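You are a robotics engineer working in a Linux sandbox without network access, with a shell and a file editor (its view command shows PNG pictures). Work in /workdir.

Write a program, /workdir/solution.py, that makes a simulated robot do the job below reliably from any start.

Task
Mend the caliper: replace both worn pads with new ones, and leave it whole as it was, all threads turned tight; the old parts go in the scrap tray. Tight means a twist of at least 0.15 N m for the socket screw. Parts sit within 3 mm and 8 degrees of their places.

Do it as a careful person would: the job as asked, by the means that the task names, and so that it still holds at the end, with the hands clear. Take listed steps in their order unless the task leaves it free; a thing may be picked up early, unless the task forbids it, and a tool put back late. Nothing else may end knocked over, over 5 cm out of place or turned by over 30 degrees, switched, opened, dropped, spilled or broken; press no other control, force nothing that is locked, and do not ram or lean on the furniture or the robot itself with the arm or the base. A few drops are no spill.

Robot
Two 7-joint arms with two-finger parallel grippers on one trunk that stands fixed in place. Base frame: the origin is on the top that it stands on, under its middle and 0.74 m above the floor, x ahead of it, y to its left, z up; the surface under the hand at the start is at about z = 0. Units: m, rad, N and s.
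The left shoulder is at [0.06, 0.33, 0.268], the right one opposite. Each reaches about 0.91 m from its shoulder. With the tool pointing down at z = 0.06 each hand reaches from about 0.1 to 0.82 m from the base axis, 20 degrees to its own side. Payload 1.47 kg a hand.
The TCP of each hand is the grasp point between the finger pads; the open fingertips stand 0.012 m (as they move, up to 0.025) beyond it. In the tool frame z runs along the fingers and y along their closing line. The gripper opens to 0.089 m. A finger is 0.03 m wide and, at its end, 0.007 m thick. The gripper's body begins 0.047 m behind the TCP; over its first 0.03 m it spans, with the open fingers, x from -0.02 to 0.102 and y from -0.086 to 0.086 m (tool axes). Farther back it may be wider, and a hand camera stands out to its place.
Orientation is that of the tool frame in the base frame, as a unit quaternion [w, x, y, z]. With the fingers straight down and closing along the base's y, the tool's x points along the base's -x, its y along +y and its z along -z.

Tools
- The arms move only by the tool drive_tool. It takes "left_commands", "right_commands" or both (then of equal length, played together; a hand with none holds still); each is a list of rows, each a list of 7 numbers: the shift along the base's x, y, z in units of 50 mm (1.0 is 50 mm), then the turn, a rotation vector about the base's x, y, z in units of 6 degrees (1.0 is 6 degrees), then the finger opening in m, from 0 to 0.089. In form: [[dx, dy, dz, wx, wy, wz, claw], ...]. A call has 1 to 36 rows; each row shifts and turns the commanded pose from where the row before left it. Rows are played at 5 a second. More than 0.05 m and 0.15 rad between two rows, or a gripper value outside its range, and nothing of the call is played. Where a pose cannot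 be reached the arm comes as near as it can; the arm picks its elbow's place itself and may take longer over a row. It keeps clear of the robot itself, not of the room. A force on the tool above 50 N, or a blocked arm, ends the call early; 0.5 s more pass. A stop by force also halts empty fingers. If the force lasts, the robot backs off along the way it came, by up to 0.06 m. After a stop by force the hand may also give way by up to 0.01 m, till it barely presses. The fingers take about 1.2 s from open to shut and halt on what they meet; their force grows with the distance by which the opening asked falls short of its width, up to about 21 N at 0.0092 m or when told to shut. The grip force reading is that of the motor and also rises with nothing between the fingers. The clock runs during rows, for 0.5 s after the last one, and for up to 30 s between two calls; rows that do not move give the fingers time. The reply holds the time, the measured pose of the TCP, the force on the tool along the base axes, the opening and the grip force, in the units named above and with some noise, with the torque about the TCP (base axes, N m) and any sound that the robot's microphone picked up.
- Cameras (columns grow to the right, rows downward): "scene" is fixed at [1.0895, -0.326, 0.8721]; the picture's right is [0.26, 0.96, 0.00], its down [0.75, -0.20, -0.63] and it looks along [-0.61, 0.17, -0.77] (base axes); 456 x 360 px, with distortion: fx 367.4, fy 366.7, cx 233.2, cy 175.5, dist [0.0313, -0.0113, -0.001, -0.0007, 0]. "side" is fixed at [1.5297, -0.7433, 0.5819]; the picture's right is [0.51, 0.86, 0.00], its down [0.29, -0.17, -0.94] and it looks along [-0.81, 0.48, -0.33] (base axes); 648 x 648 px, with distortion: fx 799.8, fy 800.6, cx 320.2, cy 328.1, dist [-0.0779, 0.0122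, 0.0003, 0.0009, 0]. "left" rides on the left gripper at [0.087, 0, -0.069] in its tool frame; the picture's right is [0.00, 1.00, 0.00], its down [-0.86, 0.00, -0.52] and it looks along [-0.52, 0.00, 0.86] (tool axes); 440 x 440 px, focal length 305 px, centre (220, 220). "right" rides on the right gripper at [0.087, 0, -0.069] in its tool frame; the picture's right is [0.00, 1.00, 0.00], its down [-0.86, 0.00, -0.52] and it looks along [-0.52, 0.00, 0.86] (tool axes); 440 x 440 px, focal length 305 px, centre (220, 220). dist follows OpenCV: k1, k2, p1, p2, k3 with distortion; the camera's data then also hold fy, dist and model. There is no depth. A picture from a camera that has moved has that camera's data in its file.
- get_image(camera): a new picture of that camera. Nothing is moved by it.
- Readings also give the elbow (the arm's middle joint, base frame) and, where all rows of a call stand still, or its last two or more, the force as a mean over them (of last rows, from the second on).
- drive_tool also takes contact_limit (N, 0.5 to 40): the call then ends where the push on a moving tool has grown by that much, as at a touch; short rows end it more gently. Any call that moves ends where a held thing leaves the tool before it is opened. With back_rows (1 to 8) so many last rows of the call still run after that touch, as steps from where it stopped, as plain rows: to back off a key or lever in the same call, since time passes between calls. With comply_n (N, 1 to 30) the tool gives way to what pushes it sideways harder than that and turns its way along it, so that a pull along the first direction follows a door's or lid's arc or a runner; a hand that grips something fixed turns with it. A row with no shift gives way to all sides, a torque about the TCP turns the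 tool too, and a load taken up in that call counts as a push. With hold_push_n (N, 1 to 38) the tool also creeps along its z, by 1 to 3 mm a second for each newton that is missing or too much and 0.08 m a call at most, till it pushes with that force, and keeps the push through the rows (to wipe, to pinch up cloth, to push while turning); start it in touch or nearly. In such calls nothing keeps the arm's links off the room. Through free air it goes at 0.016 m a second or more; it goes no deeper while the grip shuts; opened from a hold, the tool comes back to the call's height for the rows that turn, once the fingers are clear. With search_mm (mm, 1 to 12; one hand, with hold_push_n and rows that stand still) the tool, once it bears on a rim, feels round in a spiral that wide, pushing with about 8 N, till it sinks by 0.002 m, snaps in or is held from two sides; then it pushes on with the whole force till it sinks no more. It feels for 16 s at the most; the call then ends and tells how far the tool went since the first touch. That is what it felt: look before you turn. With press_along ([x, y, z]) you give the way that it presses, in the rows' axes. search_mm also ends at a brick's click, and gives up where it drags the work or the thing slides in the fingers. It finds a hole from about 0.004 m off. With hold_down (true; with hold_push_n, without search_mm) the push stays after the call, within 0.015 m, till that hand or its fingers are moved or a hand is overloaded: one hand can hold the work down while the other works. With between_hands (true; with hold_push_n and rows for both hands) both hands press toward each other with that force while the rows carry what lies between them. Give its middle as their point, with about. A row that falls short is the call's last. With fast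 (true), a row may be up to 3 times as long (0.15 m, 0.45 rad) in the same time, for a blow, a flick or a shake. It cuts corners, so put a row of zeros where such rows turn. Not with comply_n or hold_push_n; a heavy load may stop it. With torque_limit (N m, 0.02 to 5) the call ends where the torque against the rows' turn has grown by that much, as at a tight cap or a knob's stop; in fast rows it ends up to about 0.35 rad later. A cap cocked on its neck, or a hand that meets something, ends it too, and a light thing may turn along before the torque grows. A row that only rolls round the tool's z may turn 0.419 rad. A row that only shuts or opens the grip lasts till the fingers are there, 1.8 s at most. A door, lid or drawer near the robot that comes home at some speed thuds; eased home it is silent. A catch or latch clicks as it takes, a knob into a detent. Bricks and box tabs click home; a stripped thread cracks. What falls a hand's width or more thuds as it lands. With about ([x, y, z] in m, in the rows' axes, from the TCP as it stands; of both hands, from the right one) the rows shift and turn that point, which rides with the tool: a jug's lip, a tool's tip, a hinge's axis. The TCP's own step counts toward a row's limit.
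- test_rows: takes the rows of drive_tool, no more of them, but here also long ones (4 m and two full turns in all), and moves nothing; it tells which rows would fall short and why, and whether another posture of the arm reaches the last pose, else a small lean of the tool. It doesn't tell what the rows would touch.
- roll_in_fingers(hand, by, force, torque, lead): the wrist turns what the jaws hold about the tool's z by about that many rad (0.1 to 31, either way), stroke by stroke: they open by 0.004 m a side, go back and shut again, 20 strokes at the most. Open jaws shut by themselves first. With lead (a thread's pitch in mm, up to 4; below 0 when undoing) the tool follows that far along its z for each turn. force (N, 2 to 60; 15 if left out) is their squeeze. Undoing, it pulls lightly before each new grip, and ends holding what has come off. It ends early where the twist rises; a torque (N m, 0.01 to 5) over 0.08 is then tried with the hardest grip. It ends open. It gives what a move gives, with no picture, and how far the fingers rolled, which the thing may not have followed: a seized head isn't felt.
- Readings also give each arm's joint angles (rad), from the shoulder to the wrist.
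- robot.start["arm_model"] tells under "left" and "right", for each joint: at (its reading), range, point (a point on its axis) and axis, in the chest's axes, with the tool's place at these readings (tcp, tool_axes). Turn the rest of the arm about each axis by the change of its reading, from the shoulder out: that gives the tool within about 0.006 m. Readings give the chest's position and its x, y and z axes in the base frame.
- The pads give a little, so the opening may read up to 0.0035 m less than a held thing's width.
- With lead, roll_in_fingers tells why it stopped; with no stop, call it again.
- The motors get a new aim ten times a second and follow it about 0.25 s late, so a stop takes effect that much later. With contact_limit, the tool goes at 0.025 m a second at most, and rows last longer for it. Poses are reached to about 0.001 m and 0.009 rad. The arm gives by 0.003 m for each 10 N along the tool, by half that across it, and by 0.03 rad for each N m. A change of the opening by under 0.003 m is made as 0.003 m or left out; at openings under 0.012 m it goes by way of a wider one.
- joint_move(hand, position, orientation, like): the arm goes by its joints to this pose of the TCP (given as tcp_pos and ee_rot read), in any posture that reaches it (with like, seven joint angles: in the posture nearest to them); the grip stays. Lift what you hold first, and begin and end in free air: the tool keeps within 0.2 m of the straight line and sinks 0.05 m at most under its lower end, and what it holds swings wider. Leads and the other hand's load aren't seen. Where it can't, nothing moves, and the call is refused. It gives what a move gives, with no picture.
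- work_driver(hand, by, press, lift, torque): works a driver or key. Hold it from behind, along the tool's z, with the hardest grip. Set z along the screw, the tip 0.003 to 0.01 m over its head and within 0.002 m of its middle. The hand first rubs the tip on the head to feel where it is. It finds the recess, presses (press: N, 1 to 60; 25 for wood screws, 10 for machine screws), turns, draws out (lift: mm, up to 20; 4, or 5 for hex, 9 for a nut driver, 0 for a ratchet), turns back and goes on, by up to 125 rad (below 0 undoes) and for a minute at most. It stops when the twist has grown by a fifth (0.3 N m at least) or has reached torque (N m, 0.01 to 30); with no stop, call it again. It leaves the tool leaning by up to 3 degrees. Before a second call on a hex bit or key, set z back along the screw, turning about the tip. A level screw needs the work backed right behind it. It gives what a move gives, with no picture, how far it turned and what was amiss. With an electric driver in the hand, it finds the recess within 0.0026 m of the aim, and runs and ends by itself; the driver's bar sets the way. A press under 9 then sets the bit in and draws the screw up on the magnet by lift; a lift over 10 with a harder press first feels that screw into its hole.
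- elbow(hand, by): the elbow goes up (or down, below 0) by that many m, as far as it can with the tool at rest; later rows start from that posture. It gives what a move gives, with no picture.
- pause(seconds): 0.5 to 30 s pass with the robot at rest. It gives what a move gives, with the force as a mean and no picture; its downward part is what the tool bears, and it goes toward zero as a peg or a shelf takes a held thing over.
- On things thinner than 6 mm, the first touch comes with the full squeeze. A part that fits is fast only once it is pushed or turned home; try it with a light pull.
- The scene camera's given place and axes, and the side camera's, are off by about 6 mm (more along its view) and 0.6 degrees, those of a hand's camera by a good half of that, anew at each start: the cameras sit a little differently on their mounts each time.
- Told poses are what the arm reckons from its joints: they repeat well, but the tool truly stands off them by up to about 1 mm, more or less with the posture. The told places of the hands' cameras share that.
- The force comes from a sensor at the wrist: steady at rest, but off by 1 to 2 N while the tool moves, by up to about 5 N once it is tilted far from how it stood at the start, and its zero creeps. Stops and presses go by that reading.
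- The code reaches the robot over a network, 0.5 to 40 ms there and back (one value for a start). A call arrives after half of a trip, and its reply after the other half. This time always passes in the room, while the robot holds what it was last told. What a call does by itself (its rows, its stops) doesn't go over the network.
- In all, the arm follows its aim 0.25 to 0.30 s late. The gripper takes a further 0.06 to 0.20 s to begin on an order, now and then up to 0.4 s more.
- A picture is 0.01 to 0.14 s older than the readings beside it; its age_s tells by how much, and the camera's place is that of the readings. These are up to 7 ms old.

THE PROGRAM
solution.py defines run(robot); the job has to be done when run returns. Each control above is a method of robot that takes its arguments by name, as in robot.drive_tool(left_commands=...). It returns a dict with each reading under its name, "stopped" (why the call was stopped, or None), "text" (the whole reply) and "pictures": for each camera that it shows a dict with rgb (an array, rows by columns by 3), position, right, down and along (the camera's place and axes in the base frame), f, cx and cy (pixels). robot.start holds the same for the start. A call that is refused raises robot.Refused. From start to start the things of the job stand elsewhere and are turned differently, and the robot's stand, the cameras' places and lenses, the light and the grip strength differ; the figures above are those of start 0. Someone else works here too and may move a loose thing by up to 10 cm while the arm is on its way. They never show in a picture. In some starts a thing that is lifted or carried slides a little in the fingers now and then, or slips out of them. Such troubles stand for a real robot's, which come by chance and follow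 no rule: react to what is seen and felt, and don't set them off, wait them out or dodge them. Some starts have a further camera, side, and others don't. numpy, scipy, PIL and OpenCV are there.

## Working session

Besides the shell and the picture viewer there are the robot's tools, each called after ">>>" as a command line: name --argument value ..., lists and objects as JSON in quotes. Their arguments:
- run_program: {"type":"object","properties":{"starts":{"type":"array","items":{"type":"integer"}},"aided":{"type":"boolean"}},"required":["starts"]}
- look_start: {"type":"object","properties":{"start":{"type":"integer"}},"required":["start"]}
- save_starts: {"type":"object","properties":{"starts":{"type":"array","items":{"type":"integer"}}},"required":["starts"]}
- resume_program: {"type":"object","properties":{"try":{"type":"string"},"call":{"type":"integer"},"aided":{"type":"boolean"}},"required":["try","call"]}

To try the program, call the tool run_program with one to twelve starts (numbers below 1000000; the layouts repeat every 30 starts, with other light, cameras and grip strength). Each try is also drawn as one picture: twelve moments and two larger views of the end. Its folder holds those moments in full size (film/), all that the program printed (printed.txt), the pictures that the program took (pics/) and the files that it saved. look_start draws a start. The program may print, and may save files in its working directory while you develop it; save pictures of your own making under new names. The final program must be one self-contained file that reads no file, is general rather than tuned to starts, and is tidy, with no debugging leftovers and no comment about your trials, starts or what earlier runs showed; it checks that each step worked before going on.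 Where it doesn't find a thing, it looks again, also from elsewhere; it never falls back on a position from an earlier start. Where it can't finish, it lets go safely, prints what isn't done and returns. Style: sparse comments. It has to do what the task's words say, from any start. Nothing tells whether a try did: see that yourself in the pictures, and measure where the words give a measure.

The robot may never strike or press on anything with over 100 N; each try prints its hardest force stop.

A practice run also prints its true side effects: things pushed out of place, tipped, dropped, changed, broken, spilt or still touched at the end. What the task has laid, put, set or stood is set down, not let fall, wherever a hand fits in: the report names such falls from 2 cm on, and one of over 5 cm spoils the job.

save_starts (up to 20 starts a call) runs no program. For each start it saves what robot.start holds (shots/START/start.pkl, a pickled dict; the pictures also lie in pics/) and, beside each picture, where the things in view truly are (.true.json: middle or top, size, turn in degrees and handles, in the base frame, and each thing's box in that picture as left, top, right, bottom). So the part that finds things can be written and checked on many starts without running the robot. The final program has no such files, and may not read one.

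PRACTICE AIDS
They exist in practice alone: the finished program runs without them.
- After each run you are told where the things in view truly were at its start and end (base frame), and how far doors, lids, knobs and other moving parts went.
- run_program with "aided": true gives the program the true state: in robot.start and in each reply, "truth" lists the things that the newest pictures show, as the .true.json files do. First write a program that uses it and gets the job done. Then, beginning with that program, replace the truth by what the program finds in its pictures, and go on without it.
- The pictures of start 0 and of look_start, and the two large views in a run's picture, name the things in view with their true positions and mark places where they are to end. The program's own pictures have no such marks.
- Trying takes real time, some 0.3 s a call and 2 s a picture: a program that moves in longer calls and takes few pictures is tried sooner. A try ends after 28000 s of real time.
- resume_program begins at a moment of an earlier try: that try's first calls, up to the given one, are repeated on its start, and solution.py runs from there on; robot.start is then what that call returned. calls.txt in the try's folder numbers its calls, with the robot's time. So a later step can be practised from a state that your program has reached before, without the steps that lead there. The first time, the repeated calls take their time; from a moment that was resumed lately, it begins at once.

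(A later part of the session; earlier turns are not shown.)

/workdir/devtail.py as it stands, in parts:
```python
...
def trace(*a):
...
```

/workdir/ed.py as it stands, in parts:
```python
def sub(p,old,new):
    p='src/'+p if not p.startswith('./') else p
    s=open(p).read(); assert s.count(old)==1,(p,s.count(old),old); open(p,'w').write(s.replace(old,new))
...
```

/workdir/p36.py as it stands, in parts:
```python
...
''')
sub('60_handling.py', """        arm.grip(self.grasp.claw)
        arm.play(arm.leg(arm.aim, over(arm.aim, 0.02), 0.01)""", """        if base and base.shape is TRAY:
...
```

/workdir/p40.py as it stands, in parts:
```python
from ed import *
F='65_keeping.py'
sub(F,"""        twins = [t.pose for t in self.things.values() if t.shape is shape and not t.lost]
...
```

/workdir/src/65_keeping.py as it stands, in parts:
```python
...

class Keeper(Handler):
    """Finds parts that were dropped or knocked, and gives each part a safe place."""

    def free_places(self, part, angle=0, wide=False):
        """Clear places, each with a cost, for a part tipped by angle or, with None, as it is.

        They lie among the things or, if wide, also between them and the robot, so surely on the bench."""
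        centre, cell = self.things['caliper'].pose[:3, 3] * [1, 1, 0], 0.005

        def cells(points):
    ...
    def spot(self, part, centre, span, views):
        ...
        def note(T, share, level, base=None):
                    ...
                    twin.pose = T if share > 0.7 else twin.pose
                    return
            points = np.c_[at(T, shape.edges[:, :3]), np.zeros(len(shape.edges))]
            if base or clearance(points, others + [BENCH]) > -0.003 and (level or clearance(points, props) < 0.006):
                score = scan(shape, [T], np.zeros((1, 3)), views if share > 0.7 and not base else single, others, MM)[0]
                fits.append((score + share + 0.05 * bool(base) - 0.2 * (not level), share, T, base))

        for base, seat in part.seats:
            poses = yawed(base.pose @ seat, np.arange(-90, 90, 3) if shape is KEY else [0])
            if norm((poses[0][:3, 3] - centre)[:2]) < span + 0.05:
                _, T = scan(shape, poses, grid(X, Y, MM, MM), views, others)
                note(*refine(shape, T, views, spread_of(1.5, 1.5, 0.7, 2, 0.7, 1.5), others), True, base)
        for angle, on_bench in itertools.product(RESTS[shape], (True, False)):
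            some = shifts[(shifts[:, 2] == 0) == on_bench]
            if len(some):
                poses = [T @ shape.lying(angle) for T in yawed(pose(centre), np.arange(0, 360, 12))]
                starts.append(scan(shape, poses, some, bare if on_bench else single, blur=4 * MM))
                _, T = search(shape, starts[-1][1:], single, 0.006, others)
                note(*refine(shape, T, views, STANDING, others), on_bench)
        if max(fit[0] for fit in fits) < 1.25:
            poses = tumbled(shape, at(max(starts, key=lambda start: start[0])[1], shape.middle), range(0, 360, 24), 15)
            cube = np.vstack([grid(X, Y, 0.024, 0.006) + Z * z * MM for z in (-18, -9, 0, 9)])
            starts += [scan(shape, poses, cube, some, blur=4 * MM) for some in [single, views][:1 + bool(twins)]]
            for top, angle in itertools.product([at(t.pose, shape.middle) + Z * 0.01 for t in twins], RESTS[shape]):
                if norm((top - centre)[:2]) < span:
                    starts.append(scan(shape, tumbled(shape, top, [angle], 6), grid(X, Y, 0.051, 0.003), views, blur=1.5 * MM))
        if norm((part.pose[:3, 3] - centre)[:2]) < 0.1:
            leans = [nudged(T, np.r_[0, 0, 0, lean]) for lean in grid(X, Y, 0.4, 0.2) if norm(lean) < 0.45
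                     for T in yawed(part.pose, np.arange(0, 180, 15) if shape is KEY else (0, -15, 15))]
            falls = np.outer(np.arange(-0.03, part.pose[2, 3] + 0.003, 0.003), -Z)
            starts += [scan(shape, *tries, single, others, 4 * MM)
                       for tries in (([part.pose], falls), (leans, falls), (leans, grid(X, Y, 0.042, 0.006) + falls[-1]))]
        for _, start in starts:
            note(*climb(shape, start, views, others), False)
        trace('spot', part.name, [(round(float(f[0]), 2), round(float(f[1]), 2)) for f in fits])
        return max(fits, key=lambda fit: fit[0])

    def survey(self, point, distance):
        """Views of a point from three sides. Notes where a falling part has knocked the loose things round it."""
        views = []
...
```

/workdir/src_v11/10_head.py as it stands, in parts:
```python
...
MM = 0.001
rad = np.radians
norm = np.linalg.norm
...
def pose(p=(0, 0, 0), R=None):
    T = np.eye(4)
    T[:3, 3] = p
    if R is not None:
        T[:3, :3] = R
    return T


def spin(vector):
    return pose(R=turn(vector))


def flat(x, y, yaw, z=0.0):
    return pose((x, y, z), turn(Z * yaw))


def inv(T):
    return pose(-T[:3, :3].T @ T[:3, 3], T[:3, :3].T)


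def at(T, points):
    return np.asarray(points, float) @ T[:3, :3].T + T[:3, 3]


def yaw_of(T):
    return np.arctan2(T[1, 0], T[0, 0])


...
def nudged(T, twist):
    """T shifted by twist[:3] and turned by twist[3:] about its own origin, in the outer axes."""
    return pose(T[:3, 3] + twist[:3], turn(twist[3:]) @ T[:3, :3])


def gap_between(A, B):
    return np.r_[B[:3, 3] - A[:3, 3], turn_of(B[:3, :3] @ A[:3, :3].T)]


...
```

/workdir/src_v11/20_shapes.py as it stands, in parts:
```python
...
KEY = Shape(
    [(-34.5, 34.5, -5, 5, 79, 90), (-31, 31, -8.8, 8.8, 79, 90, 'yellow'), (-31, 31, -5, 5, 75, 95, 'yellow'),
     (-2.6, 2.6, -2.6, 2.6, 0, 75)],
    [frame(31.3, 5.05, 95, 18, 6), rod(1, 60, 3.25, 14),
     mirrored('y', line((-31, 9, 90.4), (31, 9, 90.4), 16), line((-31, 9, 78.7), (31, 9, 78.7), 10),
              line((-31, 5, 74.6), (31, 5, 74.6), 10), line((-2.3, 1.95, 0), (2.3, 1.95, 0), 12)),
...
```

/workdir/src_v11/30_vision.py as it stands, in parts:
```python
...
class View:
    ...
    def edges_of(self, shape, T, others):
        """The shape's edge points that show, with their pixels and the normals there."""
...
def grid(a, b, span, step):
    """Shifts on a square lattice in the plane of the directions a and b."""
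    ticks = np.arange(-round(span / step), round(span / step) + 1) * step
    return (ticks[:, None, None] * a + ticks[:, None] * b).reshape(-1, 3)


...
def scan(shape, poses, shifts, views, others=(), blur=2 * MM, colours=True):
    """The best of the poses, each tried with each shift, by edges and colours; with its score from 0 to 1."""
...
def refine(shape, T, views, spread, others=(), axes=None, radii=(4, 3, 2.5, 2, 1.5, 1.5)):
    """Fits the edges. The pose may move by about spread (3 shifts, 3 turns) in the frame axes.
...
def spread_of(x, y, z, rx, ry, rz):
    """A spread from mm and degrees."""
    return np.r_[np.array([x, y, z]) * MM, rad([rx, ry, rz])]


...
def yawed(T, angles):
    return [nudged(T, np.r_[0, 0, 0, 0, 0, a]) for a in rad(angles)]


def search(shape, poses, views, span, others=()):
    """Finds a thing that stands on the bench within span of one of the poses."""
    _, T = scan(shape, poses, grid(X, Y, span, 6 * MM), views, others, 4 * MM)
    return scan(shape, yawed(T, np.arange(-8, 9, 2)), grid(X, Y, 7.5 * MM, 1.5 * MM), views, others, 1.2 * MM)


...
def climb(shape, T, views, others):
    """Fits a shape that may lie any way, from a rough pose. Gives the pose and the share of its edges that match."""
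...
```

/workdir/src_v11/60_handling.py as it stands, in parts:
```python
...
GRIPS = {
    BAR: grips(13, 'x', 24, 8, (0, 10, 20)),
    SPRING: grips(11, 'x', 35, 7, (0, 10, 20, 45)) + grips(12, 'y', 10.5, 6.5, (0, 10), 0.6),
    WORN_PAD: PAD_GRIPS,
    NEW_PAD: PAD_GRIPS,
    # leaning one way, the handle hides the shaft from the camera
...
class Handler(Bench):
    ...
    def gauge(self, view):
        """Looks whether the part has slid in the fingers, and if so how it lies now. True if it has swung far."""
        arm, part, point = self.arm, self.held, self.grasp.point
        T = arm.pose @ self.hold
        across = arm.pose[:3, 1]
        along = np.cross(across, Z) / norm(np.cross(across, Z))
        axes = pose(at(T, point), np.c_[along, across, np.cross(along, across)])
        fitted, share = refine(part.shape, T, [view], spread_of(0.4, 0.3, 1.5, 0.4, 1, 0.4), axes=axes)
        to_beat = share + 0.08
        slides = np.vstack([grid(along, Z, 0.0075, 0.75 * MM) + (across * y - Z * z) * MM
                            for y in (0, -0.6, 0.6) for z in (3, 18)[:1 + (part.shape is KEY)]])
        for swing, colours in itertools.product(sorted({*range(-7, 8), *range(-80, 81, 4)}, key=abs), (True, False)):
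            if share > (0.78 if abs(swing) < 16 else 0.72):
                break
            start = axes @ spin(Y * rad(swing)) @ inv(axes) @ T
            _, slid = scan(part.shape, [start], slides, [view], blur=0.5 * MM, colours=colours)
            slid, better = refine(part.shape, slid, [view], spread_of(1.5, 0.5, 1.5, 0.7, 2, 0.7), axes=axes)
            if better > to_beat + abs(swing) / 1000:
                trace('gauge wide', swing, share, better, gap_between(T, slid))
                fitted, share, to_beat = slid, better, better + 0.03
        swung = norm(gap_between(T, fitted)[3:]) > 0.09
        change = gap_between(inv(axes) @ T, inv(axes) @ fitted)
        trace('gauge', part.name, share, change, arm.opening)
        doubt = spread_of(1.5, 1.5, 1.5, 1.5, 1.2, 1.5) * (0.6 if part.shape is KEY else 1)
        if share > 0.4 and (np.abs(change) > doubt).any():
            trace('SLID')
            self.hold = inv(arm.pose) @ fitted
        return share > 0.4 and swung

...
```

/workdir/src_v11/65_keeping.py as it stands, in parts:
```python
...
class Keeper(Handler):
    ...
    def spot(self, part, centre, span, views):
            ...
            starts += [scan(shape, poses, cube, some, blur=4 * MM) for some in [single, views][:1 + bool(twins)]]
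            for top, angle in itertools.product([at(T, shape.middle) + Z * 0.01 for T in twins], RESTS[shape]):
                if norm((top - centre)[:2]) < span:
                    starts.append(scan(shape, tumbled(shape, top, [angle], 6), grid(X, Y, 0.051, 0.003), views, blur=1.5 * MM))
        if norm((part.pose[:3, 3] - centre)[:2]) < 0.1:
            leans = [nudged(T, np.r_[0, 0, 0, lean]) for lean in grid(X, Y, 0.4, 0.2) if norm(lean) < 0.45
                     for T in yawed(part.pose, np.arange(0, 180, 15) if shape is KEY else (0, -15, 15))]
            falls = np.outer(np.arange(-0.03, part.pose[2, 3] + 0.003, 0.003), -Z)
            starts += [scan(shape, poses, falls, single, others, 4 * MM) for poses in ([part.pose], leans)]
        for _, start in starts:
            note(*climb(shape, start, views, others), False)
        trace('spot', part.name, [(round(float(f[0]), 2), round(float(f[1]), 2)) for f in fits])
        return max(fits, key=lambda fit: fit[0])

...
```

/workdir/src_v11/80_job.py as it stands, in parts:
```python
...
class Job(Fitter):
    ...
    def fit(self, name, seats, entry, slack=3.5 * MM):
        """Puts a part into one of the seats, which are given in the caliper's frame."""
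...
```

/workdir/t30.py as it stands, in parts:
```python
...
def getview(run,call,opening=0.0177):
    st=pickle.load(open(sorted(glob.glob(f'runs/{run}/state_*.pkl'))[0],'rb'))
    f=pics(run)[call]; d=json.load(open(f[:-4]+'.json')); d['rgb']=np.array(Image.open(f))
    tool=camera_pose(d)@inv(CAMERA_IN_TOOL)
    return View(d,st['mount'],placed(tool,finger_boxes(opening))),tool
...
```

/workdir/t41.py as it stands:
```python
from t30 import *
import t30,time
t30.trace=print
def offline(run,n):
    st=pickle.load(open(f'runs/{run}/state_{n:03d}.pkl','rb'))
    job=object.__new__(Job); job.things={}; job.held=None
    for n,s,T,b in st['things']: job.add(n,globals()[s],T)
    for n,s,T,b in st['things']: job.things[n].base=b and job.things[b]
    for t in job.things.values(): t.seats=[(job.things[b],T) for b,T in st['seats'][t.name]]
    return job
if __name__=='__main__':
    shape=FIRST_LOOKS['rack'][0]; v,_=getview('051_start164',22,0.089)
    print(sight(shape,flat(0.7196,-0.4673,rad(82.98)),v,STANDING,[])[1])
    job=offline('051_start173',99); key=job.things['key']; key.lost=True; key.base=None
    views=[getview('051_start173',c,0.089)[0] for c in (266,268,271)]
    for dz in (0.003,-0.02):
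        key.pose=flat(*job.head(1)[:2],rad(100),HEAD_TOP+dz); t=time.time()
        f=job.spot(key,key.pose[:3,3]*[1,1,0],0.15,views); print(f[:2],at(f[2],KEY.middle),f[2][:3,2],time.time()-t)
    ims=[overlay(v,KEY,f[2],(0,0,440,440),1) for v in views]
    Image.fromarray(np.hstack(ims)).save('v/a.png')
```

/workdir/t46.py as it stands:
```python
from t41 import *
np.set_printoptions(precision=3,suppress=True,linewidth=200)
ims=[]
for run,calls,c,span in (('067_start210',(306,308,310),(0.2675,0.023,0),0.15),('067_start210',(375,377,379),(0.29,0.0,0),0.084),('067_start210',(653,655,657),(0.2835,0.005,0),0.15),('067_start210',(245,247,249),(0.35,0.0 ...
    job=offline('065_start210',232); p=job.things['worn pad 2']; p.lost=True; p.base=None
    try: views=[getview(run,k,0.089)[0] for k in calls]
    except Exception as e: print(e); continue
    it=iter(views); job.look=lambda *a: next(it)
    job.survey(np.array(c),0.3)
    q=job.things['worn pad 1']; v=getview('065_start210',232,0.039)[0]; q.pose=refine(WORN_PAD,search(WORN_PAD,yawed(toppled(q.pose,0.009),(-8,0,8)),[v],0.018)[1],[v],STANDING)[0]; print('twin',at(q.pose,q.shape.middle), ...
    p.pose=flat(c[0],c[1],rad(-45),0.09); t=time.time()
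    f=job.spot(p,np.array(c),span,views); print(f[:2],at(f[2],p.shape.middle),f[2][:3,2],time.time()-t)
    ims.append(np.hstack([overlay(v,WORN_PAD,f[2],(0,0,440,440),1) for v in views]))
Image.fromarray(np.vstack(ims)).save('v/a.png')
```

View /workdir/v/a.png

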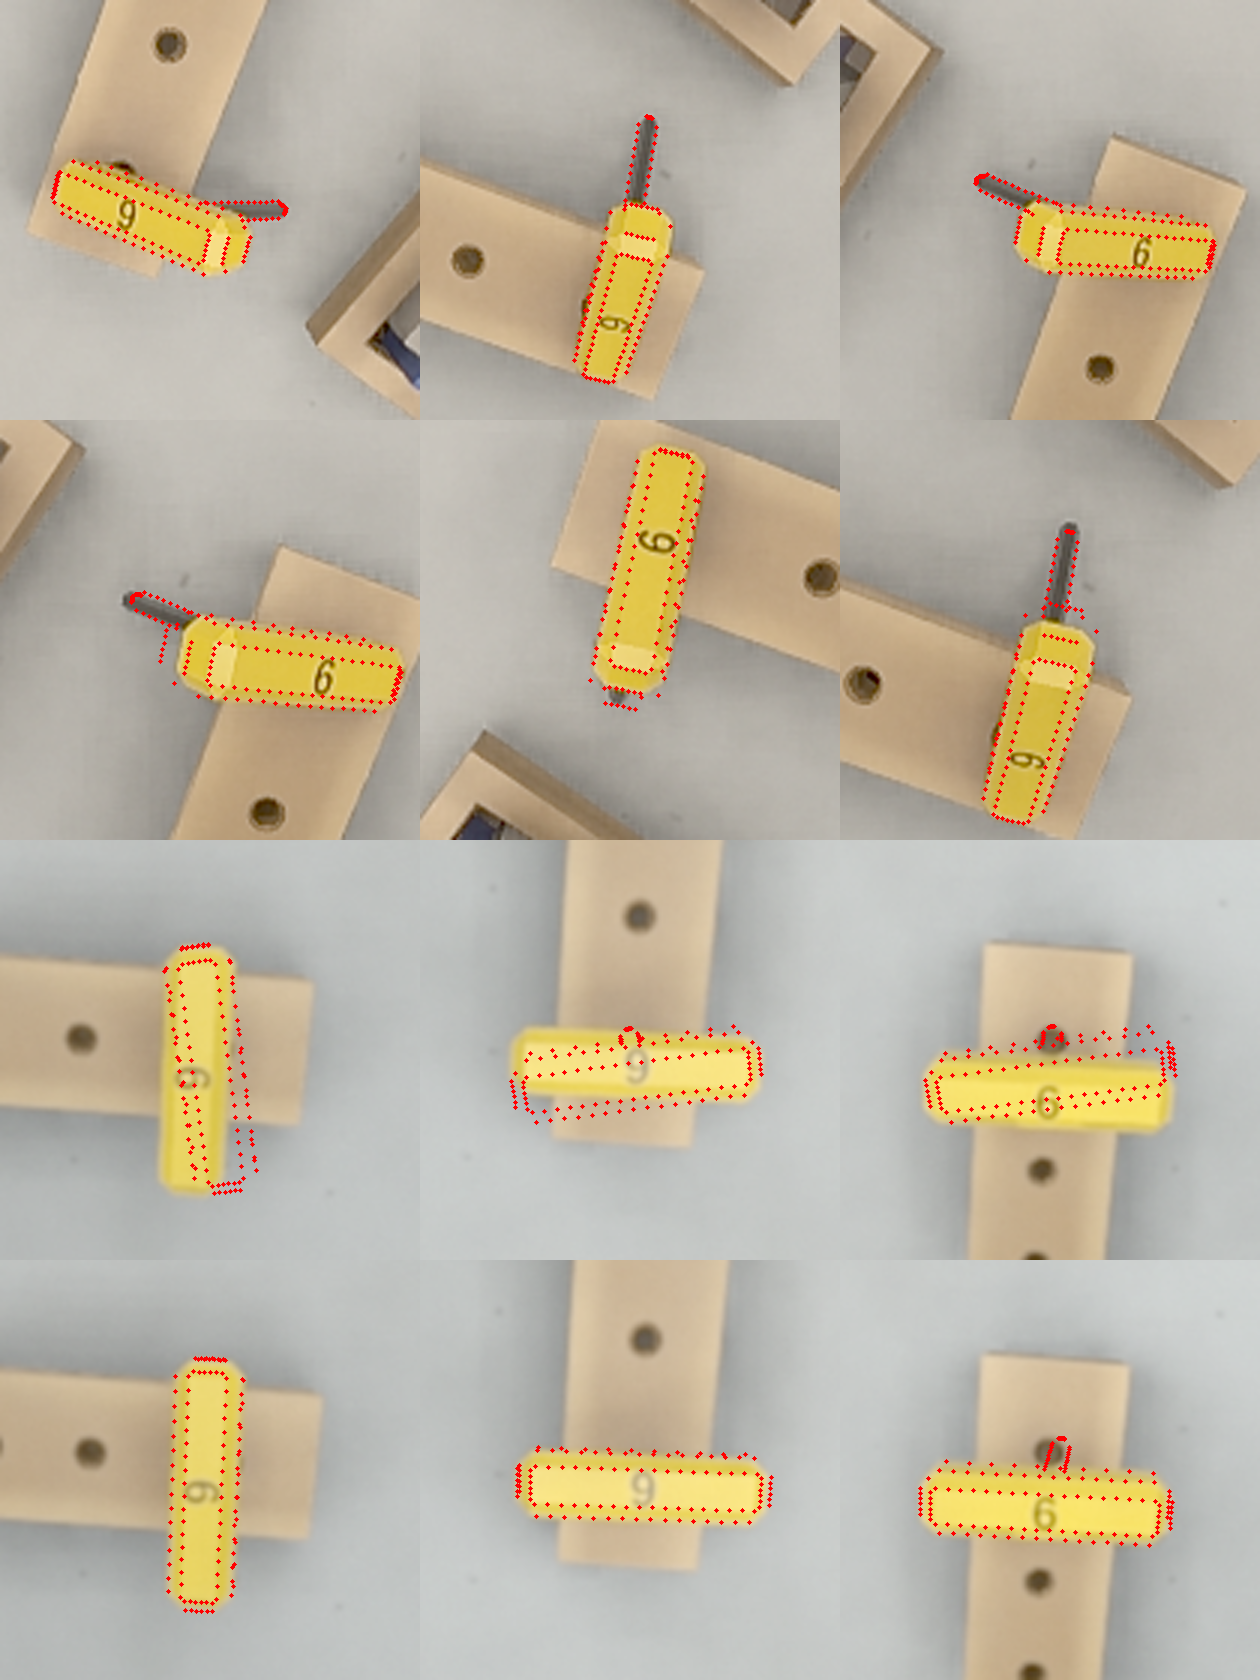

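```bash
cd /workdir && cat > p41.py <<'E'
from ed import *
F='65_keeping.py'
sub(F,"""class Keeper(Handler):
""","""def leaning(poses, span, step):
    return [nudged(T, np.r_[0, 0, 0, lean]) for lean in grid(X, Y, span, step) for T in poses]


def propped(T):
    \"\"\"Poses of the key with its handle about where T has it and its shaft pointing every way.\"\"\"
    x, y, z = at(T, Z * 0.085)
    return [flat(x, y, yaw_of(T), z) @ spin(Y * pitch) @ spin(X * roll) @ pose(Z * -0.085)
            for pitch in rad(np.arange(-63, 64, 7)) for roll in rad(np.arange(0, 360, 7.5))]


class Keeper(Handler):
""")
sub(F,"""            poses = yawed(base.pose @ seat, np.arange(-90, 90, 3) if shape is KEY else [0])
            if norm((poses[0][:3, 3] - centre)[:2]) < span + 0.05:
""","""            poses = [base.pose @ seat]
            if norm((poses[0][:3, 3] - centre)[:2]) < span + 0.05:
                if shape is KEY:
                    poses = leaning(yawed(poses[0], np.arange(-90, 90, 4)), 0.04, 0.04)
""")
sub(F,"""            leans = [nudged(T, np.r_[0, 0, 0, lean]) for lean in grid(X, Y, 0.4, 0.2) if norm(lean) < 0.45
                     for T in yawed(part.pose, np.arange(0, 180, 15) if shape is KEY else (0, -15, 15))]
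""","""            leans = leaning(yawed(part.pose, np.arange(0, 180, 15) if shape is KEY else (0, -15, 15)), 0.4, 0.2)
""")
sub(F,"""            starts += [scan(shape, *tries, single, others, 4 * MM)
                       for tries in (([part.pose], falls), (leans, falls), (leans, grid(X, Y, 0.042, 0.006) + falls[-1]))]
""","""            starts += [scan(shape, poses, falls, single, others, 4 * MM) for poses in ([part.pose], leans)]
""")
sub(F,"""            note(*climb(shape, start, views, others), False)
        trace(""","""            note(*climb(shape, start, views, others), False)
        merit, _, T, _ = max(fits, key=lambda fit: fit[0])
        if shape is KEY and 0.45 < merit < 1.25:
            cube = np.vstack([grid(X, Y, 0.006, 0.003) + Z * z * MM for z in range(-21, 22, 7)])
            note(*climb(shape, scan(shape, propped(T), cube, views, others, 2.5 * MM)[1], views, others), False)
        trace(""")
E
python3 p41.py; python3 t47.py; python3 t46.py | grep -v spot
```

```text
spot worn pad 2 [(0.0, 0.0), (1.32, 0.83), (1.31, 0.83), (1.31, 0.83)]
(np.float64(1.3232211565100302), np.float64(0.8313253012048193)) [ 0.33863744 -0.07179221  0.01764861] 6.814137697219849
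0.8544891640866873
spot key [(0.0, 0.0), (0.82, 0.34), (0.49, 0.34), (0.66, 0.41), (0.68, 0.37), (0.85, 0.46), (0.77, 0.4), (1.43, 0.86)]
(np.float64(1.433912379294878), np.float64(0.8628318584070797)) [ 0.60716639 -0.50124838  0.03902699] [-0.61846798 -0.19452045  0.7613535 ] [ 0.63654362 -0.49200866  0.00286269] 8.871380090713501
spot key [(0.0, 0.0), (0.83, 0.33), (0.62, 0.32), (0.75, 0.36), (1.45, 0.84)]
(np.float64(1.4474612899124086), np.float64(0.8438228438228438)) [ 0.60725848 -0.50132787  0.03936235] [-0.61869971 -0.19017356  0.76226287] [ 0.63664671 -0.49229463  0.00315486] 7.879523277282715
spot key [(0.0, 0.0), (1.5, 0.68), (1.5, 0.68), (0.48, 0.27), (0.74, 0.42), (0.77, 0.44)]
(np.float64(1.5007542405019365), np.float64(0.6796407185628742)) [ 0.46813185 -0.53108103  0.05652905] [0.00784027 0.05131189 0.9986519 ] <t30.Thing object at 0x7fb930f6abd0> 5.331303119659424
survey spring 2 0.003676470588235294 0.9104477611940298 [ 0.03   0.09  -0.    -0.001 -0.001  0.046]
twin [0.302 0.012 0.007] [ 0.978 -0.21   0.   ]
(np.float64(1.4520336272949501), np.float64(0.8483290488431876)) [0.291 0.004 0.018] [-0.989  0.138  0.058] 6.942770004272461
survey spring 2 0.012345679012345678 0.8456375838926175 [ 0.03   0.09  -0.001  0.     0.     0.047]
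twin [0.302 0.012 0.007] [ 0.978 -0.21   0.   ]
(np.float64(1.424027903063743), np.float64(0.7818696883852692)) [0.291 0.004 0.018] [-0.99   0.138 -0.006] 6.584573268890381
survey spring 2 0.007246376811594203 0.940959409594096 [ 0.03   0.09   0.    -0.001 -0.001  0.044]
twin [0.302 0.012 0.007] [ 0.978 -0.21   0.   ]
(np.float64(0.5866005533800698), np.float64(0.4216335540838852)) [0.314 0.008 0.017] [-0.968  0.205 -0.147] 7.060046195983887
survey spring 2 0.13768115942028986 0.8854961832061069 [ 0.029  0.091 -0.    -0.001 -0.001  0.042]
twin [0.302 0.012 0.007] [ 0.978 -0.21   0.   ]
(np.float64(1.7230866820124828), np.float64(0.9312039312039312)) [ 0.421 -0.045  0.004] [-0.589  0.808 -0.   ] 3.1188457012176514
```

```bash
cd /workdir && python3 t46.py | grep spot; cp v/a.png v/b.png; mv src src_new; cp -r src_v11 src; python3 t46.py | grep -v -e twin -e survey; rm -r src; mv src_new src
```

```text
spot worn pad 2 [(0.0, 0.0), (0.11, 0.08), (0.11, 0.07), (0.59, 0.49), (1.42, 0.83), (1.45, 0.85), (0.79, 0.67), (0.2, 0.23)]
spot worn pad 2 [(0.0, 0.0), (0.23, 0.13), (0.31, 0.12), (1.42, 0.78), (1.42, 0.78), (0.21, 0.23)]
spot worn pad 2 [(0.0, 0.0), (0.51, 0.27), (0.48, 0.26), (0.59, 0.42), (0.3, 0.28), (0.27, 0.26)]
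spot worn pad 2 [(0.0, 0.0), (1.72, 0.93), (1.45, 0.76), (1.55, 0.95), (1.24, 0.77)]
spot worn pad 2 [(0.0, 0.0), (0.11, 0.08), (0.38, 0.27), (0.11, 0.07), (0.63, 0.31), (0.59, 0.49), (1.42, 0.83), (1.45, 0.85), (0.79, 0.67), (0.2, 0.23)]
(np.float64(1.4520336272949501), np.float64(0.8483290488431876)) [0.291 0.004 0.018] [-0.989  0.138  0.058] 7.334680557250977
spot worn pad 2 [(0.0, 0.0), (0.23, 0.13), (0.32, 0.22), (0.31, 0.12), (0.43, 0.22), (1.42, 0.78), (1.42, 0.78), (0.21, 0.23)]
(np.float64(1.424027903063743), np.float64(0.7818696883852692)) [0.291 0.004 0.018] [-0.99   0.138 -0.006] 5.615781784057617
spot worn pad 2 [(0.0, 0.0), (0.51, 0.27), (0.59, 0.41), (0.48, 0.26), (0.61, 0.32), (0.78, 0.56), (0.59, 0.42), (0.3, 0.28), (0.27, 0.26)]
(np.float64(0.7750346477536942), np.float64(0.5644599303135889)) [0.315 0.007 0.012] [-0.958  0.179 -0.223] 6.84042501449585
spot worn pad 2 [(0.0, 0.0), (1.72, 0.93), (1.45, 0.76), (1.55, 0.95), (1.24, 0.77)]
(np.float64(1.7230866820124828), np.float64(0.9312039312039312)) [ 0.421 -0.045  0.004] [-0.589  0.808 -0.   ] 3.5928783416748047
```

View /workdir/v/a.png

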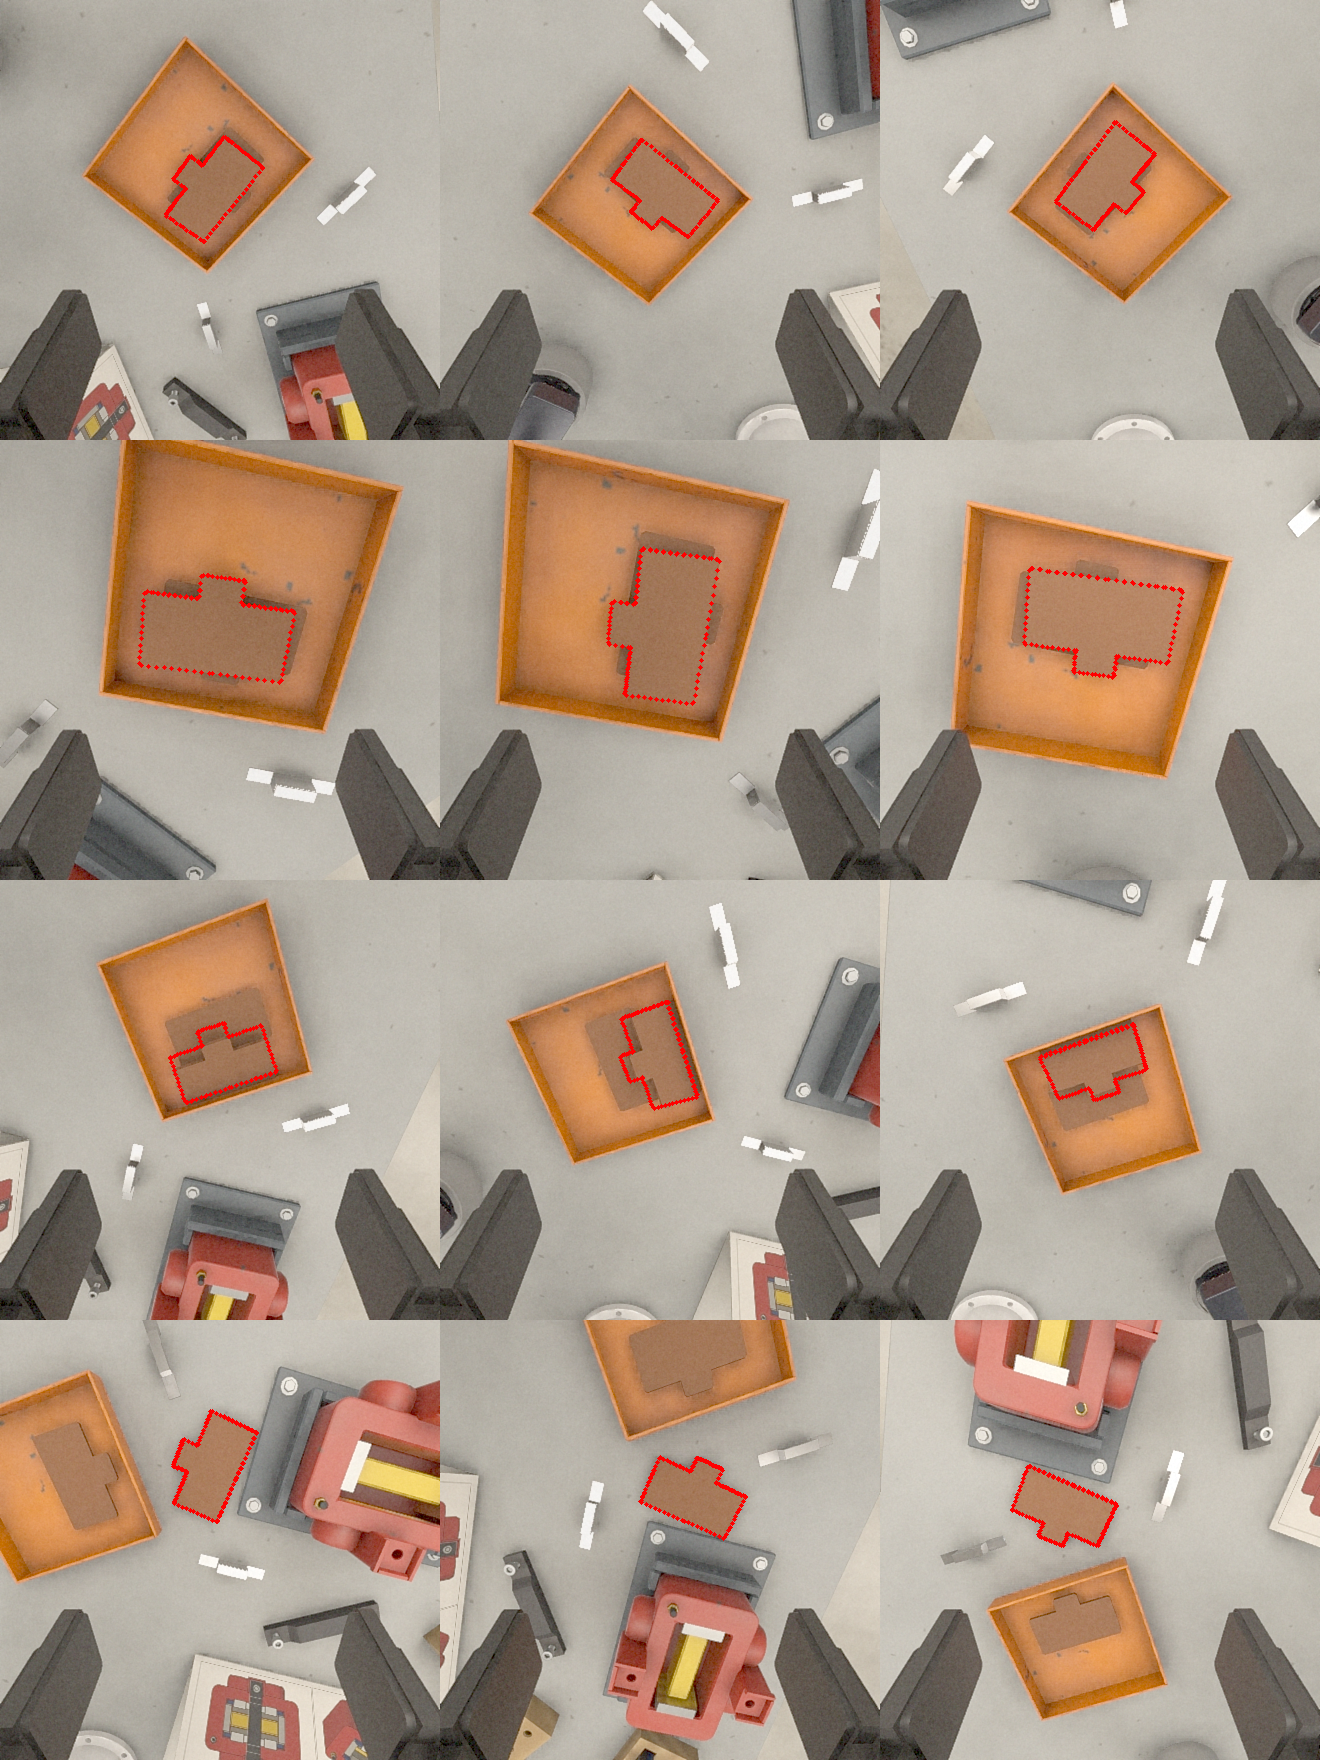

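```bash
cd /workdir && python3 - <<'E'
import glob,re
for f in sorted(glob.glob('runs/05[1-9]*/log.txt')+glob.glob('runs/0[67]*/log.txt')):
    chain=[];g=''
    for l in open(f):
        m=re.search(r'gauge wide (-?\d+) ([\d.]+) ([\d.]+)',l)
        if 'take key' in l: g=re.sub(' +',' ',l.split('take key')[1].split(']')[0])
        if m: chain.append((int(m[1]),float(m[2]),float(m[3])))
        elif ' gauge ' in l:
            if chain and abs(chain[-1][0])>=4:
                print(f.split('/')[1],l.split(']')[0],l.split('gauge')[1].split('[')[0],g if 'key' in l else '',round(chain[0][1],2),[(a,round(c,2)) for a,b,c in chain])
            chain=[]
E
```

```text
051_start164 [96 182s  key 0.8269   0.018 [-0.34 0. -0.94 0.52 [(-4, 0.61), (4, 0.83)]
051_start164 [659 1281s  key 0.8077   0.018 [-0.34 0. -0.94 0.4 [(0, 0.6), (4, 0.81)]
051_start164 [809 1639s  key 0.8095   0.018 [-0.34 0. -0.94 0.5 [(0, 0.59), (4, 0.72), (8, 0.81)]
051_start169 [425 786s  key 0.881   0.018 [ 0. 0. -1. 0.42 [(4, 0.51), (8, 0.88)]
051_start170 [295 529s  new pad 2 0.8191   0.37 [(0, 0.71), (4, 0.82)]
051_start176 [210 413s  spring 1 0.7174   0.53 [(-4, 0.67), (-8, 0.72)]
051_start179 [59 102s  key 0.8281   0.018 [-0.34 0. -0.94 0.74 [(4, 0.83)]
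051_start179 [101 154s  key 0.76   0.018 [-0.34 0. -0.94 0.32 [(0, 0.61), (-4, 0.76)]
051_start179 [109 169s  key 0.8393   0.018 [-0.34 0. -0.94 0.54 [(0, 0.65), (4, 0.7), (12, 0.84)]
051_start179 [144 230s  key 0.8814   0.018 [-0.34 0. -0.94 0.53 [(0, 0.69), (8, 0.88)]
051_start179 [181 290s  key 0.6897   0.018 [-0.34 0. -0.94 0.54 [(0, 0.64), (4, 0.69)]
051_start179 [396 806s  key 0.8525   0.018 [-0.34 0. -0.94 0.49 [(0, 0.7), (8, 0.85)]
051_start179 [450 896s  key 0.881   0.07 [-0. -0.83 -0.56 0.62 [(-4, 0.88)]
051_start179 [475 940s  key 0.7895   0.018 [-0.34 0. -0.94 0.7 [(4, 0.79)]
051_start179 [613 1224s  worn pad 1 0.8041   0.67 [(-4, 0.8)]
051_start179 [898 1742s  key 0.7213   0.018 [-0.34 0. -0.94 0.28 [(0, 0.57), (-4, 0.61), (-8, 0.72)]
051_start179 [1084 1955s  key 0.792   0.07 [ 0. -0.83 -0.56 0.61 [(-4, 0.79)]
051_start179 [1248 2247s  key 0.7586   0.018 [-0.34 0. -0.94 0.53 [(0, 0.65), (4, 0.76)]
051_start179 [1548 2805s  key 0.5634   0.018 [-0.17 0. -0.98 0.34 [(0, 0.44), (-4, 0.49), (-8, 0.56)]
052_start164 [109 190s  key 0.8548   0.018 [-0.34 0. -0.94 0.61 [(-4, 0.85)]
053_start179 [611 1222s  worn pad 1 0.8085   0.71 [(-4, 0.81)]
054_start173 [395 731s  key 0.6111   0.018 [ 0.01 0. -1.  0.46 [(0, 0.57), (-8, 0.61)]
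054_start173 [398 737s  key 0.8875   0.018 [ 0.01 0. -1.  0.64 [(-4, 0.89)]
058_start173 [297 555s  bar 0.8684   0.26 [(0, 0.43), (4, 0.53), (8, 0.87)]
060_start173 [262 495s  spring 2 0.6957   0.58 [(-4, 0.7)]
060_start181 [245 467s  new pad 1 0.7863   0.66 [(-4, 0.79)]
060_start181 [350 623s  key 0.7867   0.018 [ 0. 0. -1. 0.64 [(4, 0.79)]
060_start182 [257 501s  worn pad 2 0.6355   0.41 [(-4, 0.64)]
060_start182 [434 808s  key 0.7162   0.018 [ 0. 0. -1. 0.61 [(-4, 0.72)]
060_start182 [475 930s  key 0.8571   0.018 [ 0. 0. -1. 0.38 [(0, 0.64), (4, 0.86)]
060_start183 [235 448s  worn pad 1 0.7474   0.36 [(-4, 0.54), (-12, 0.75)]
060_start183 [257 481s  worn pad 2 0.6204   0.23 [(-12, 0.62)]
060_start183 [397 682s  key 0.7237   0.018 [ 0. 0. -1. 0.45 [(4, 0.72)]
060_start184 [208 404s  worn pad 1 0.7065   0.26 [(-8, 0.4), (-12, 0.71)]
060_start184 [228 433s  worn pad 2 0.8286   0.43 [(0, 0.71), (-4, 0.83)]
060_start184 [306 549s  spring 2 0.7872   0.68 [(8, 0.79)]
060_start186 [249 498s  spring 2 0.766   0.68 [(4, 0.77)]
061_start188 [190 388s  spring 2 0.766   0.53 [(0, 0.68), (-4, 0.77)]
061_start189 [225 431s  worn pad 1 0.7849   0.55 [(-20, 0.78)]
061_start189 [243 460s  worn pad 2 0.767   0.27 [(0, 0.35), (-8, 0.39), (-16, 0.51), (-20, 0.77)]
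061_start190 [263 497s  new pad 2 0.7788   0.7 [(-4, 0.78)]
061_start197 [189 315s  key 0.7328   0.07 [ 0. -0.53 -0.85 0.65 [(12, 0.73)]
061_start197 [191 316s  key 0.7926   0.07 [ 0. -0.53 -0.85 0.71 [(-8, 0.79)]
061_start197 [235 386s  key 0.6795   0.018 [ 0. 0. -1. 0.54 [(0, 0.62), (8, 0.68)]
061_start197 [307 482s  key 0.8415   0.018 [ 0. 0. -1. 0.56 [(-8, 0.84)]
061_start197 [427 717s  key 0.6707   0.018 [ 0. 0. -1. 0.45 [(0, 0.56), (-4, 0.67)]
061_start197 [438 739s  key 0.8293   0.018 [ 0. 0. -1. 0.71 [(4, 0.83)]
061_start197 [448 761s  key 0.6765   0.018 [ 0. 0. -1. 0.45 [(-4, 0.6), (-8, 0.68)]
061_start197 [473 802s  key 0.8519   0.018 [ 0. 0. -1. 0.54 [(0, 0.64), (-4, 0.85)]
061_start197 [735 1245s  key 0.8875   0.018 [ 0. 0. -1. 0.59 [(-4, 0.89)]
061_start198 [572 1071s  key 0.7632   0.018 [ 0. 0. -1. 0.37 [(0, 0.53), (-4, 0.76)]
062_start191 [484 918s  new pad 2 0.7699   0.31 [(1, 0.52), (8, 0.63), (44, 0.77)]
064_start191 [494 998s  new pad 2 0.8265   0.64 [(5, 0.83)]
064_start191 [498 1004s  new pad 2 0.7957   0.15 [(0, 0.51), (0, 0.7), (5, 0.8)]
065_start200 [200 391s  worn pad 1 0.84   0.75 [(5, 0.84)]
065_start205 [365 634s  bar 0.5641   0.48 [(4, 0.56)]
065_start207 [680 1263s  key 0.7794   0.018 [ 0. 0. -1. 0.53 [(-1, 0.74), (-5, 0.78)]
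065_start208 [238 464s  worn pad 2 0.7757   0.32 [(0, 0.43), (2, 0.6), (4, 0.69), (8, 0.78)]
065_start209 [261 512s  key 0.75   0.018 [-0.34 0. -0.94 0.52 [(0, 0.6), (1, 0.71), (4, 0.75)]
065_start209 [507 1067s  worn pad 2 0.6168   0.34 [(-8, 0.62)]
065_start209 [639 1270s  key 0.8913   0.018 [-0.34 0. -0.94 0.78 [(-5, 0.89)]
065_start209 [730 1440s  key 0.8163   0.018 [-0.34 0. -0.94 0.73 [(-6, 0.82)]
069_start210 [706 1280s  worn pad 2 0.6829   0.42 [(0, 0.51), (-2, 0.57), (-3, 0.64), (-7, 0.68)]
069_start210 [837 1475s  worn pad 2 0.75   0.45 [(0, 0.55), (1, 0.58), (-1, 0.64), (-56, 0.75)]
069_start210 [841 1484s  worn pad 2 0.7308   0.58 [(12, 0.73)]
069_start210 [1026 1825s  worn pad 2 0.6136   0.51 [(-7, 0.61)]
069_start210 [1155 2076s  worn pad 2 0.6364   0.55 [(8, 0.64)]
070_start215 [95 241s  key 0.7778   0.018 [-0.34 0. -0.94 0.63 [(1, 0.74), (-5, 0.78)]
070_start218 [274 500s  new pad 2 0.8551   0.67 [(3, 0.78), (4, 0.86)]
070_start220 [186 361s  spring 1 0.8723   0.77 [(-7, 0.87)]
070_start221 [431 753s  key 0.85   0.018 [ 0. 0. -1. 0.57 [(0, 0.69), (-1, 0.76), (-4, 0.85)]
070_start222 [235 475s  spring 1 0.8305   0.72 [(-8, 0.83)]
071_start224 [173 361s  key 0.7826   0.018 [-0.34 0. -0.94 0.57 [(1, 0.68), (3, 0.72), (-12, 0.78)]
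071_start229 [227 442s  spring 2 0.7547   0.64 [(7, 0.75)]
071_start231 [266 518s  new pad 2 0.7982   0.71 [(-6, 0.8)]
071_start232 [112 257s  key 0.7527   0.018 [ 0. 0. -1. 0.58 [(2, 0.69), (6, 0.75)]
071_start232 [259 528s  worn pad 1 0.8587   0.23 [(0, 0.38), (0, 0.53), (-3, 0.6), (-5, 0.66), (-6, 0.71), (-8, 0.86)]
071_start239 [235 531s  key 0.8065   0.018 [-0.34 0. -0.94 0.45 [(2, 0.57), (4, 0.76), (8, 0.81)]
071_start239 [385 836s  worn pad 2 0.6602   0.41 [(-1, 0.5), (-3, 0.55), (-4, 0.66)]
071_start245 [75 187s  key 0.8615   0.018 [-0.34 0. -0.94 0.42 [(0, 0.62), (1, 0.66), (2, 0.71), (2, 0.75), (7, 0.86)]
071_start245 [164 377s  key 0.7191   0.018 [-0.17 0. -0.98 0.37 [(0, 0.67), (-6, 0.72)]
071_start245 [198 445s  key 0.6357   0.07 [ 0. -0.83 -0.56 0.46 [(-20, 0.56), (-32, 0.64)]
071_start245 [204 459s  key 0.7231   0.07 [ 0. -0.83 -0.56 0.63 [(5, 0.72)]
071_start245 [207 464s  key 0.763   0.07 [ 0. -0.83 -0.56 0.67 [(7, 0.76)]
071_start245 [541 1046s  new pad 2 0.8198   0.47 [(0, 0.77), (-4, 0.82)]
```

```bash
cd /workdir && cat > t49.py <<'E'
from t41 import *
np.set_printoptions(precision=1,suppress=True,linewidth=200)
for run,call,lean in (('071_start224',34,-0.34),('071_start224',173,-0.34),('071_start224',175,-0.34),('071_start224',192,-0.34),('065_start209',639,-0.34),('065_start209',730,-0.34),('070_start215',95,-0.34),('071_start239',235,-0.34),('071_start245',75,-0.34),('071_start245',164,-0.17)):
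    g=min(GRIPS[KEY],key=lambda g:abs(g.tool[0,2]-lean)+ (g.tool[2,0]<0))
    v,tool=getview(run,call); T=tool@inv(g.tool); across=tool[:3,1]; along=np.cross(across,Z); along/=norm(along)
    axes=pose(at(T,g.point),np.c_[along,across,np.cross(along,across)])
    slides=np.vstack([grid(along,Z,0.0075,0.75*MM)+(across*y-Z*z)*MM for y in (0,-0.6,0.6) for z in (3,18)])
    out=[]
    for swing in range(-16,13,2):
        best=(0,)
        for colours in (True,False):
            _,s=scan(KEY,[axes@spin(Y*rad(swing))@inv(axes)@T],slides,[v],blur=0.5*MM,colours=colours)
            s,b=refine(KEY,s,[v],spread_of(1.5,0.5,1.5,0.7,2,0.7),axes=axes); n=len(v.edges_of(KEY,s,[])[0])
            ch=gap_between(inv(axes)@T,inv(axes)@s)
            best=max(best,(b,round(b*(n+5)),n,np.degrees(ch[4]),ch[2]*1000))
        out.append('%.0f°/%.0f:%.2f(%d/%d)'%(best[3],best[4],best[0],best[1],best[2]))
    print(run,call,' '.join(out))
E
python3 t49.py
```

```text
071_start224 34 -15°/-5:0.74(40/49) -15°/-5:0.71(38/49) -15°/7:0.68(35/46) -11°/3:0.67(35/47) -10°/4:0.67(35/47) -5°/-1:0.67(39/53) -4°/-1:0.64(37/53) 0°/-1:0.71(40/51) 0°/-1:0.79(44/51) 1°/-1:0.79(44/51) 1°/-1:0.79(44/51) 1°/-1:0.80(45/51) 2°/-3:0.60(36/54) 11°/-3:0.61(40/61) 11°/-4:0.60(38/59)
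071_start224 173 -14°/6:0.77(42/49) -14°/6:0.77(42/49) -14°/8:0.82(43/48) -14°/8:0.82(43/48) -6°/-4:0.59(33/51) -6°/-3:0.60(34/52) -4°/-2:0.52(31/54) -3°/-0:0.55(32/53) -1°/0:0.51(30/54) 4°/1:0.71(42/54) 4°/1:0.73(43/54) 5°/0:0.75(40/48) 8°/3:0.65(40/57) 11°/0:0.58(39/62) 8°/-1:0.62(40/60)
071_start224 175 -14°/2:0.77(41/48) -14°/1:0.78(44/51) -14°/3:0.80(42/48) -11°/1:0.62(32/46) -11°/2:0.70(35/45) -6°/-5:0.67(38/52) -5°/-4:0.59(35/54) -3°/-3:0.58(34/54) 4°/2:0.80(47/54) 5°/1:0.76(45/54) 4°/2:0.80(47/54) 5°/1:0.85(45/48) 8°/-1:0.70(44/58) 11°/2:0.67(45/62) 11°/2:0.66(44/62)
071_start224 192 -14°/1:0.77(42/49) -14°/1:0.78(44/51) -14°/2:0.77(42/49) -11°/1:0.62(32/46) -11°/2:0.70(36/46) -6°/-5:0.61(35/52) -5°/-4:0.61(36/54) -4°/-3:0.68(39/53) 4°/2:0.78(46/54) 4°/2:0.78(46/54) 4°/2:0.78(46/54) 5°/1:0.87(46/48) 8°/-0:0.70(44/58) 11°/2:0.66(44/62) 11°/2:0.67(45/62)
065_start209 639 -14°/7:0.73(39/49) -13°/7:0.70(38/49) -11°/6:0.71(39/50) -11°/6:0.71(39/50) -4°/3:0.87(49/51) -4°/2:0.87(49/51) -3°/1:0.80(45/51) -3°/1:0.82(46/51) -3°/1:0.81(46/52) 2°/-2:0.62(36/53) 4°/-2:0.62(36/53) 8°/-1:0.69(41/54) 9°/-1:0.69(41/54) 10°/-2:0.65(41/58) 11°/-3:0.65(41/58)
065_start209 730 -11°/4:0.75(44/53) -10°/3:0.83(46/51) -10°/4:0.83(48/53) -10°/3:0.79(45/52) -8°/1:0.61(35/52) -6°/2:0.72(44/56) -5°/3:0.72(44/56) -1°/-1:0.58(34/54) -1°/1:0.59(33/51) 2°/0:0.56(30/48) 2°/-2:0.54(33/56) 8°/1:0.60(31/47) 8°/1:0.60(31/47) 10°/0:0.65(41/58) 12°/-0:0.44(28/59)
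070_start215 95 -15°/9:0.70(37/48) -14°/6:0.64(35/50) -14°/8:0.60(32/48) -13°/5:0.65(37/51) -13°/7:0.64(34/49) -2°/4:0.78(43/50) -2°/4:0.70(38/50) -1°/2:0.75(41/50) -0°/2:0.75(41/50) -0°/2:0.75(41/50) 0°/1:0.71(39/50) 7°/3:0.65(39/55) 7°/3:0.65(39/55) 11°/0:0.55(36/61) 12°/5:0.41(26/59)
071_start239 235 -13°/9:0.42(21/46) -12°/6:0.41(21/46) -9°/4:0.43(21/45) -9°/8:0.43(23/49) -8°/4:0.46(23/45) -6°/-11:0.51(26/46) -5°/-11:0.50(26/47) -0°/-7:0.54(28/47) 1°/-6:0.54(30/51) 2°/-5:0.48(27/51) 3°/-3:0.47(26/50) 5°/-1:0.43(25/53) 11°/2:0.76(44/53) 11°/-3:0.77(46/55) 12°/-2:0.77(46/55)
071_start245 75 -17°/9:0.62(30/44) -13°/7:0.76(42/50) -13°/7:0.76(42/50) -10°/6:0.62(30/44) -10°/5:0.65(30/42) -4°/-8:0.61(34/51) -3°/-7:0.59(33/52) -2°/-6:0.60(33/51) -2°/-6:0.61(34/51) -1°/-4:0.59(34/52) 6°/1:0.76(38/45) 8°/-2:0.87(54/57) 8°/-2:0.87(54/57) 10°/1:0.72(49/63) 12°/-2:0.68(49/67)
071_start245 164 -11°/11:0.49(31/58) -10°/11:0.51(32/58) -10°/9:0.56(35/58) -10°/9:0.57(36/58) -9°/-11:0.49(35/66) -5°/7:0.48(27/51) -3°/5:0.50(28/51) -1°/1:0.53(31/53) 3°/-5:0.53(34/59) 2°/-13:0.38(24/59) 4°/-2:0.59(44/69) 8°/-9:0.55(45/77) 9°/-8:0.54(44/77) 10°/-9:0.60(51/81) 13°/-9:0.73(65/84)
```

```bash
cd /workdir && cat > p42.py <<'E'
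from ed import *
F='60_handling.py'
sub(F,"""            if better > to_beat + abs(swing) / 1000:
""","""            # seen from far behind, the key's handle hides the very edges that would tell against a fit
            vague = part.shape is KEY and slid[:3, 2] @ arm.pose[:3, 0] > 0.5 > T[:3, 2] @ arm.pose[:3, 0]
            if better > to_beat + abs(swing) / 1000 + 0.12 * vague:
""")
E
python3 p42.py; cat e4.py; sed -n 1,200p build.py | head -90
```

```text
def run(robot): dev_run(robot)
import sys,glob,base64,re
src=''.join(open(f).read() for f in sorted(glob.glob('src/*.py')))
if len(sys.argv)>1 and sys.argv[1]!='final':
    src+=open('devtail.py').read()
    if len(sys.argv)>2: src+='\nBLOB=%r\n'%base64.b64encode(open(sys.argv[2],'rb').read()).decode()
    src+=open(sys.argv[1]).read()
else:
    src=re.sub(r' as trouble:\n(\s*trace\()',r':\n\1',src)
    src=''.join(l for l in src.splitlines(True) if not re.match(r'\s*trace\(',l))
    assert 'trace' not in src
compile(src,'s','exec'); open('solution.py','w').write(src); print(src.count('\n'),'lines')
```

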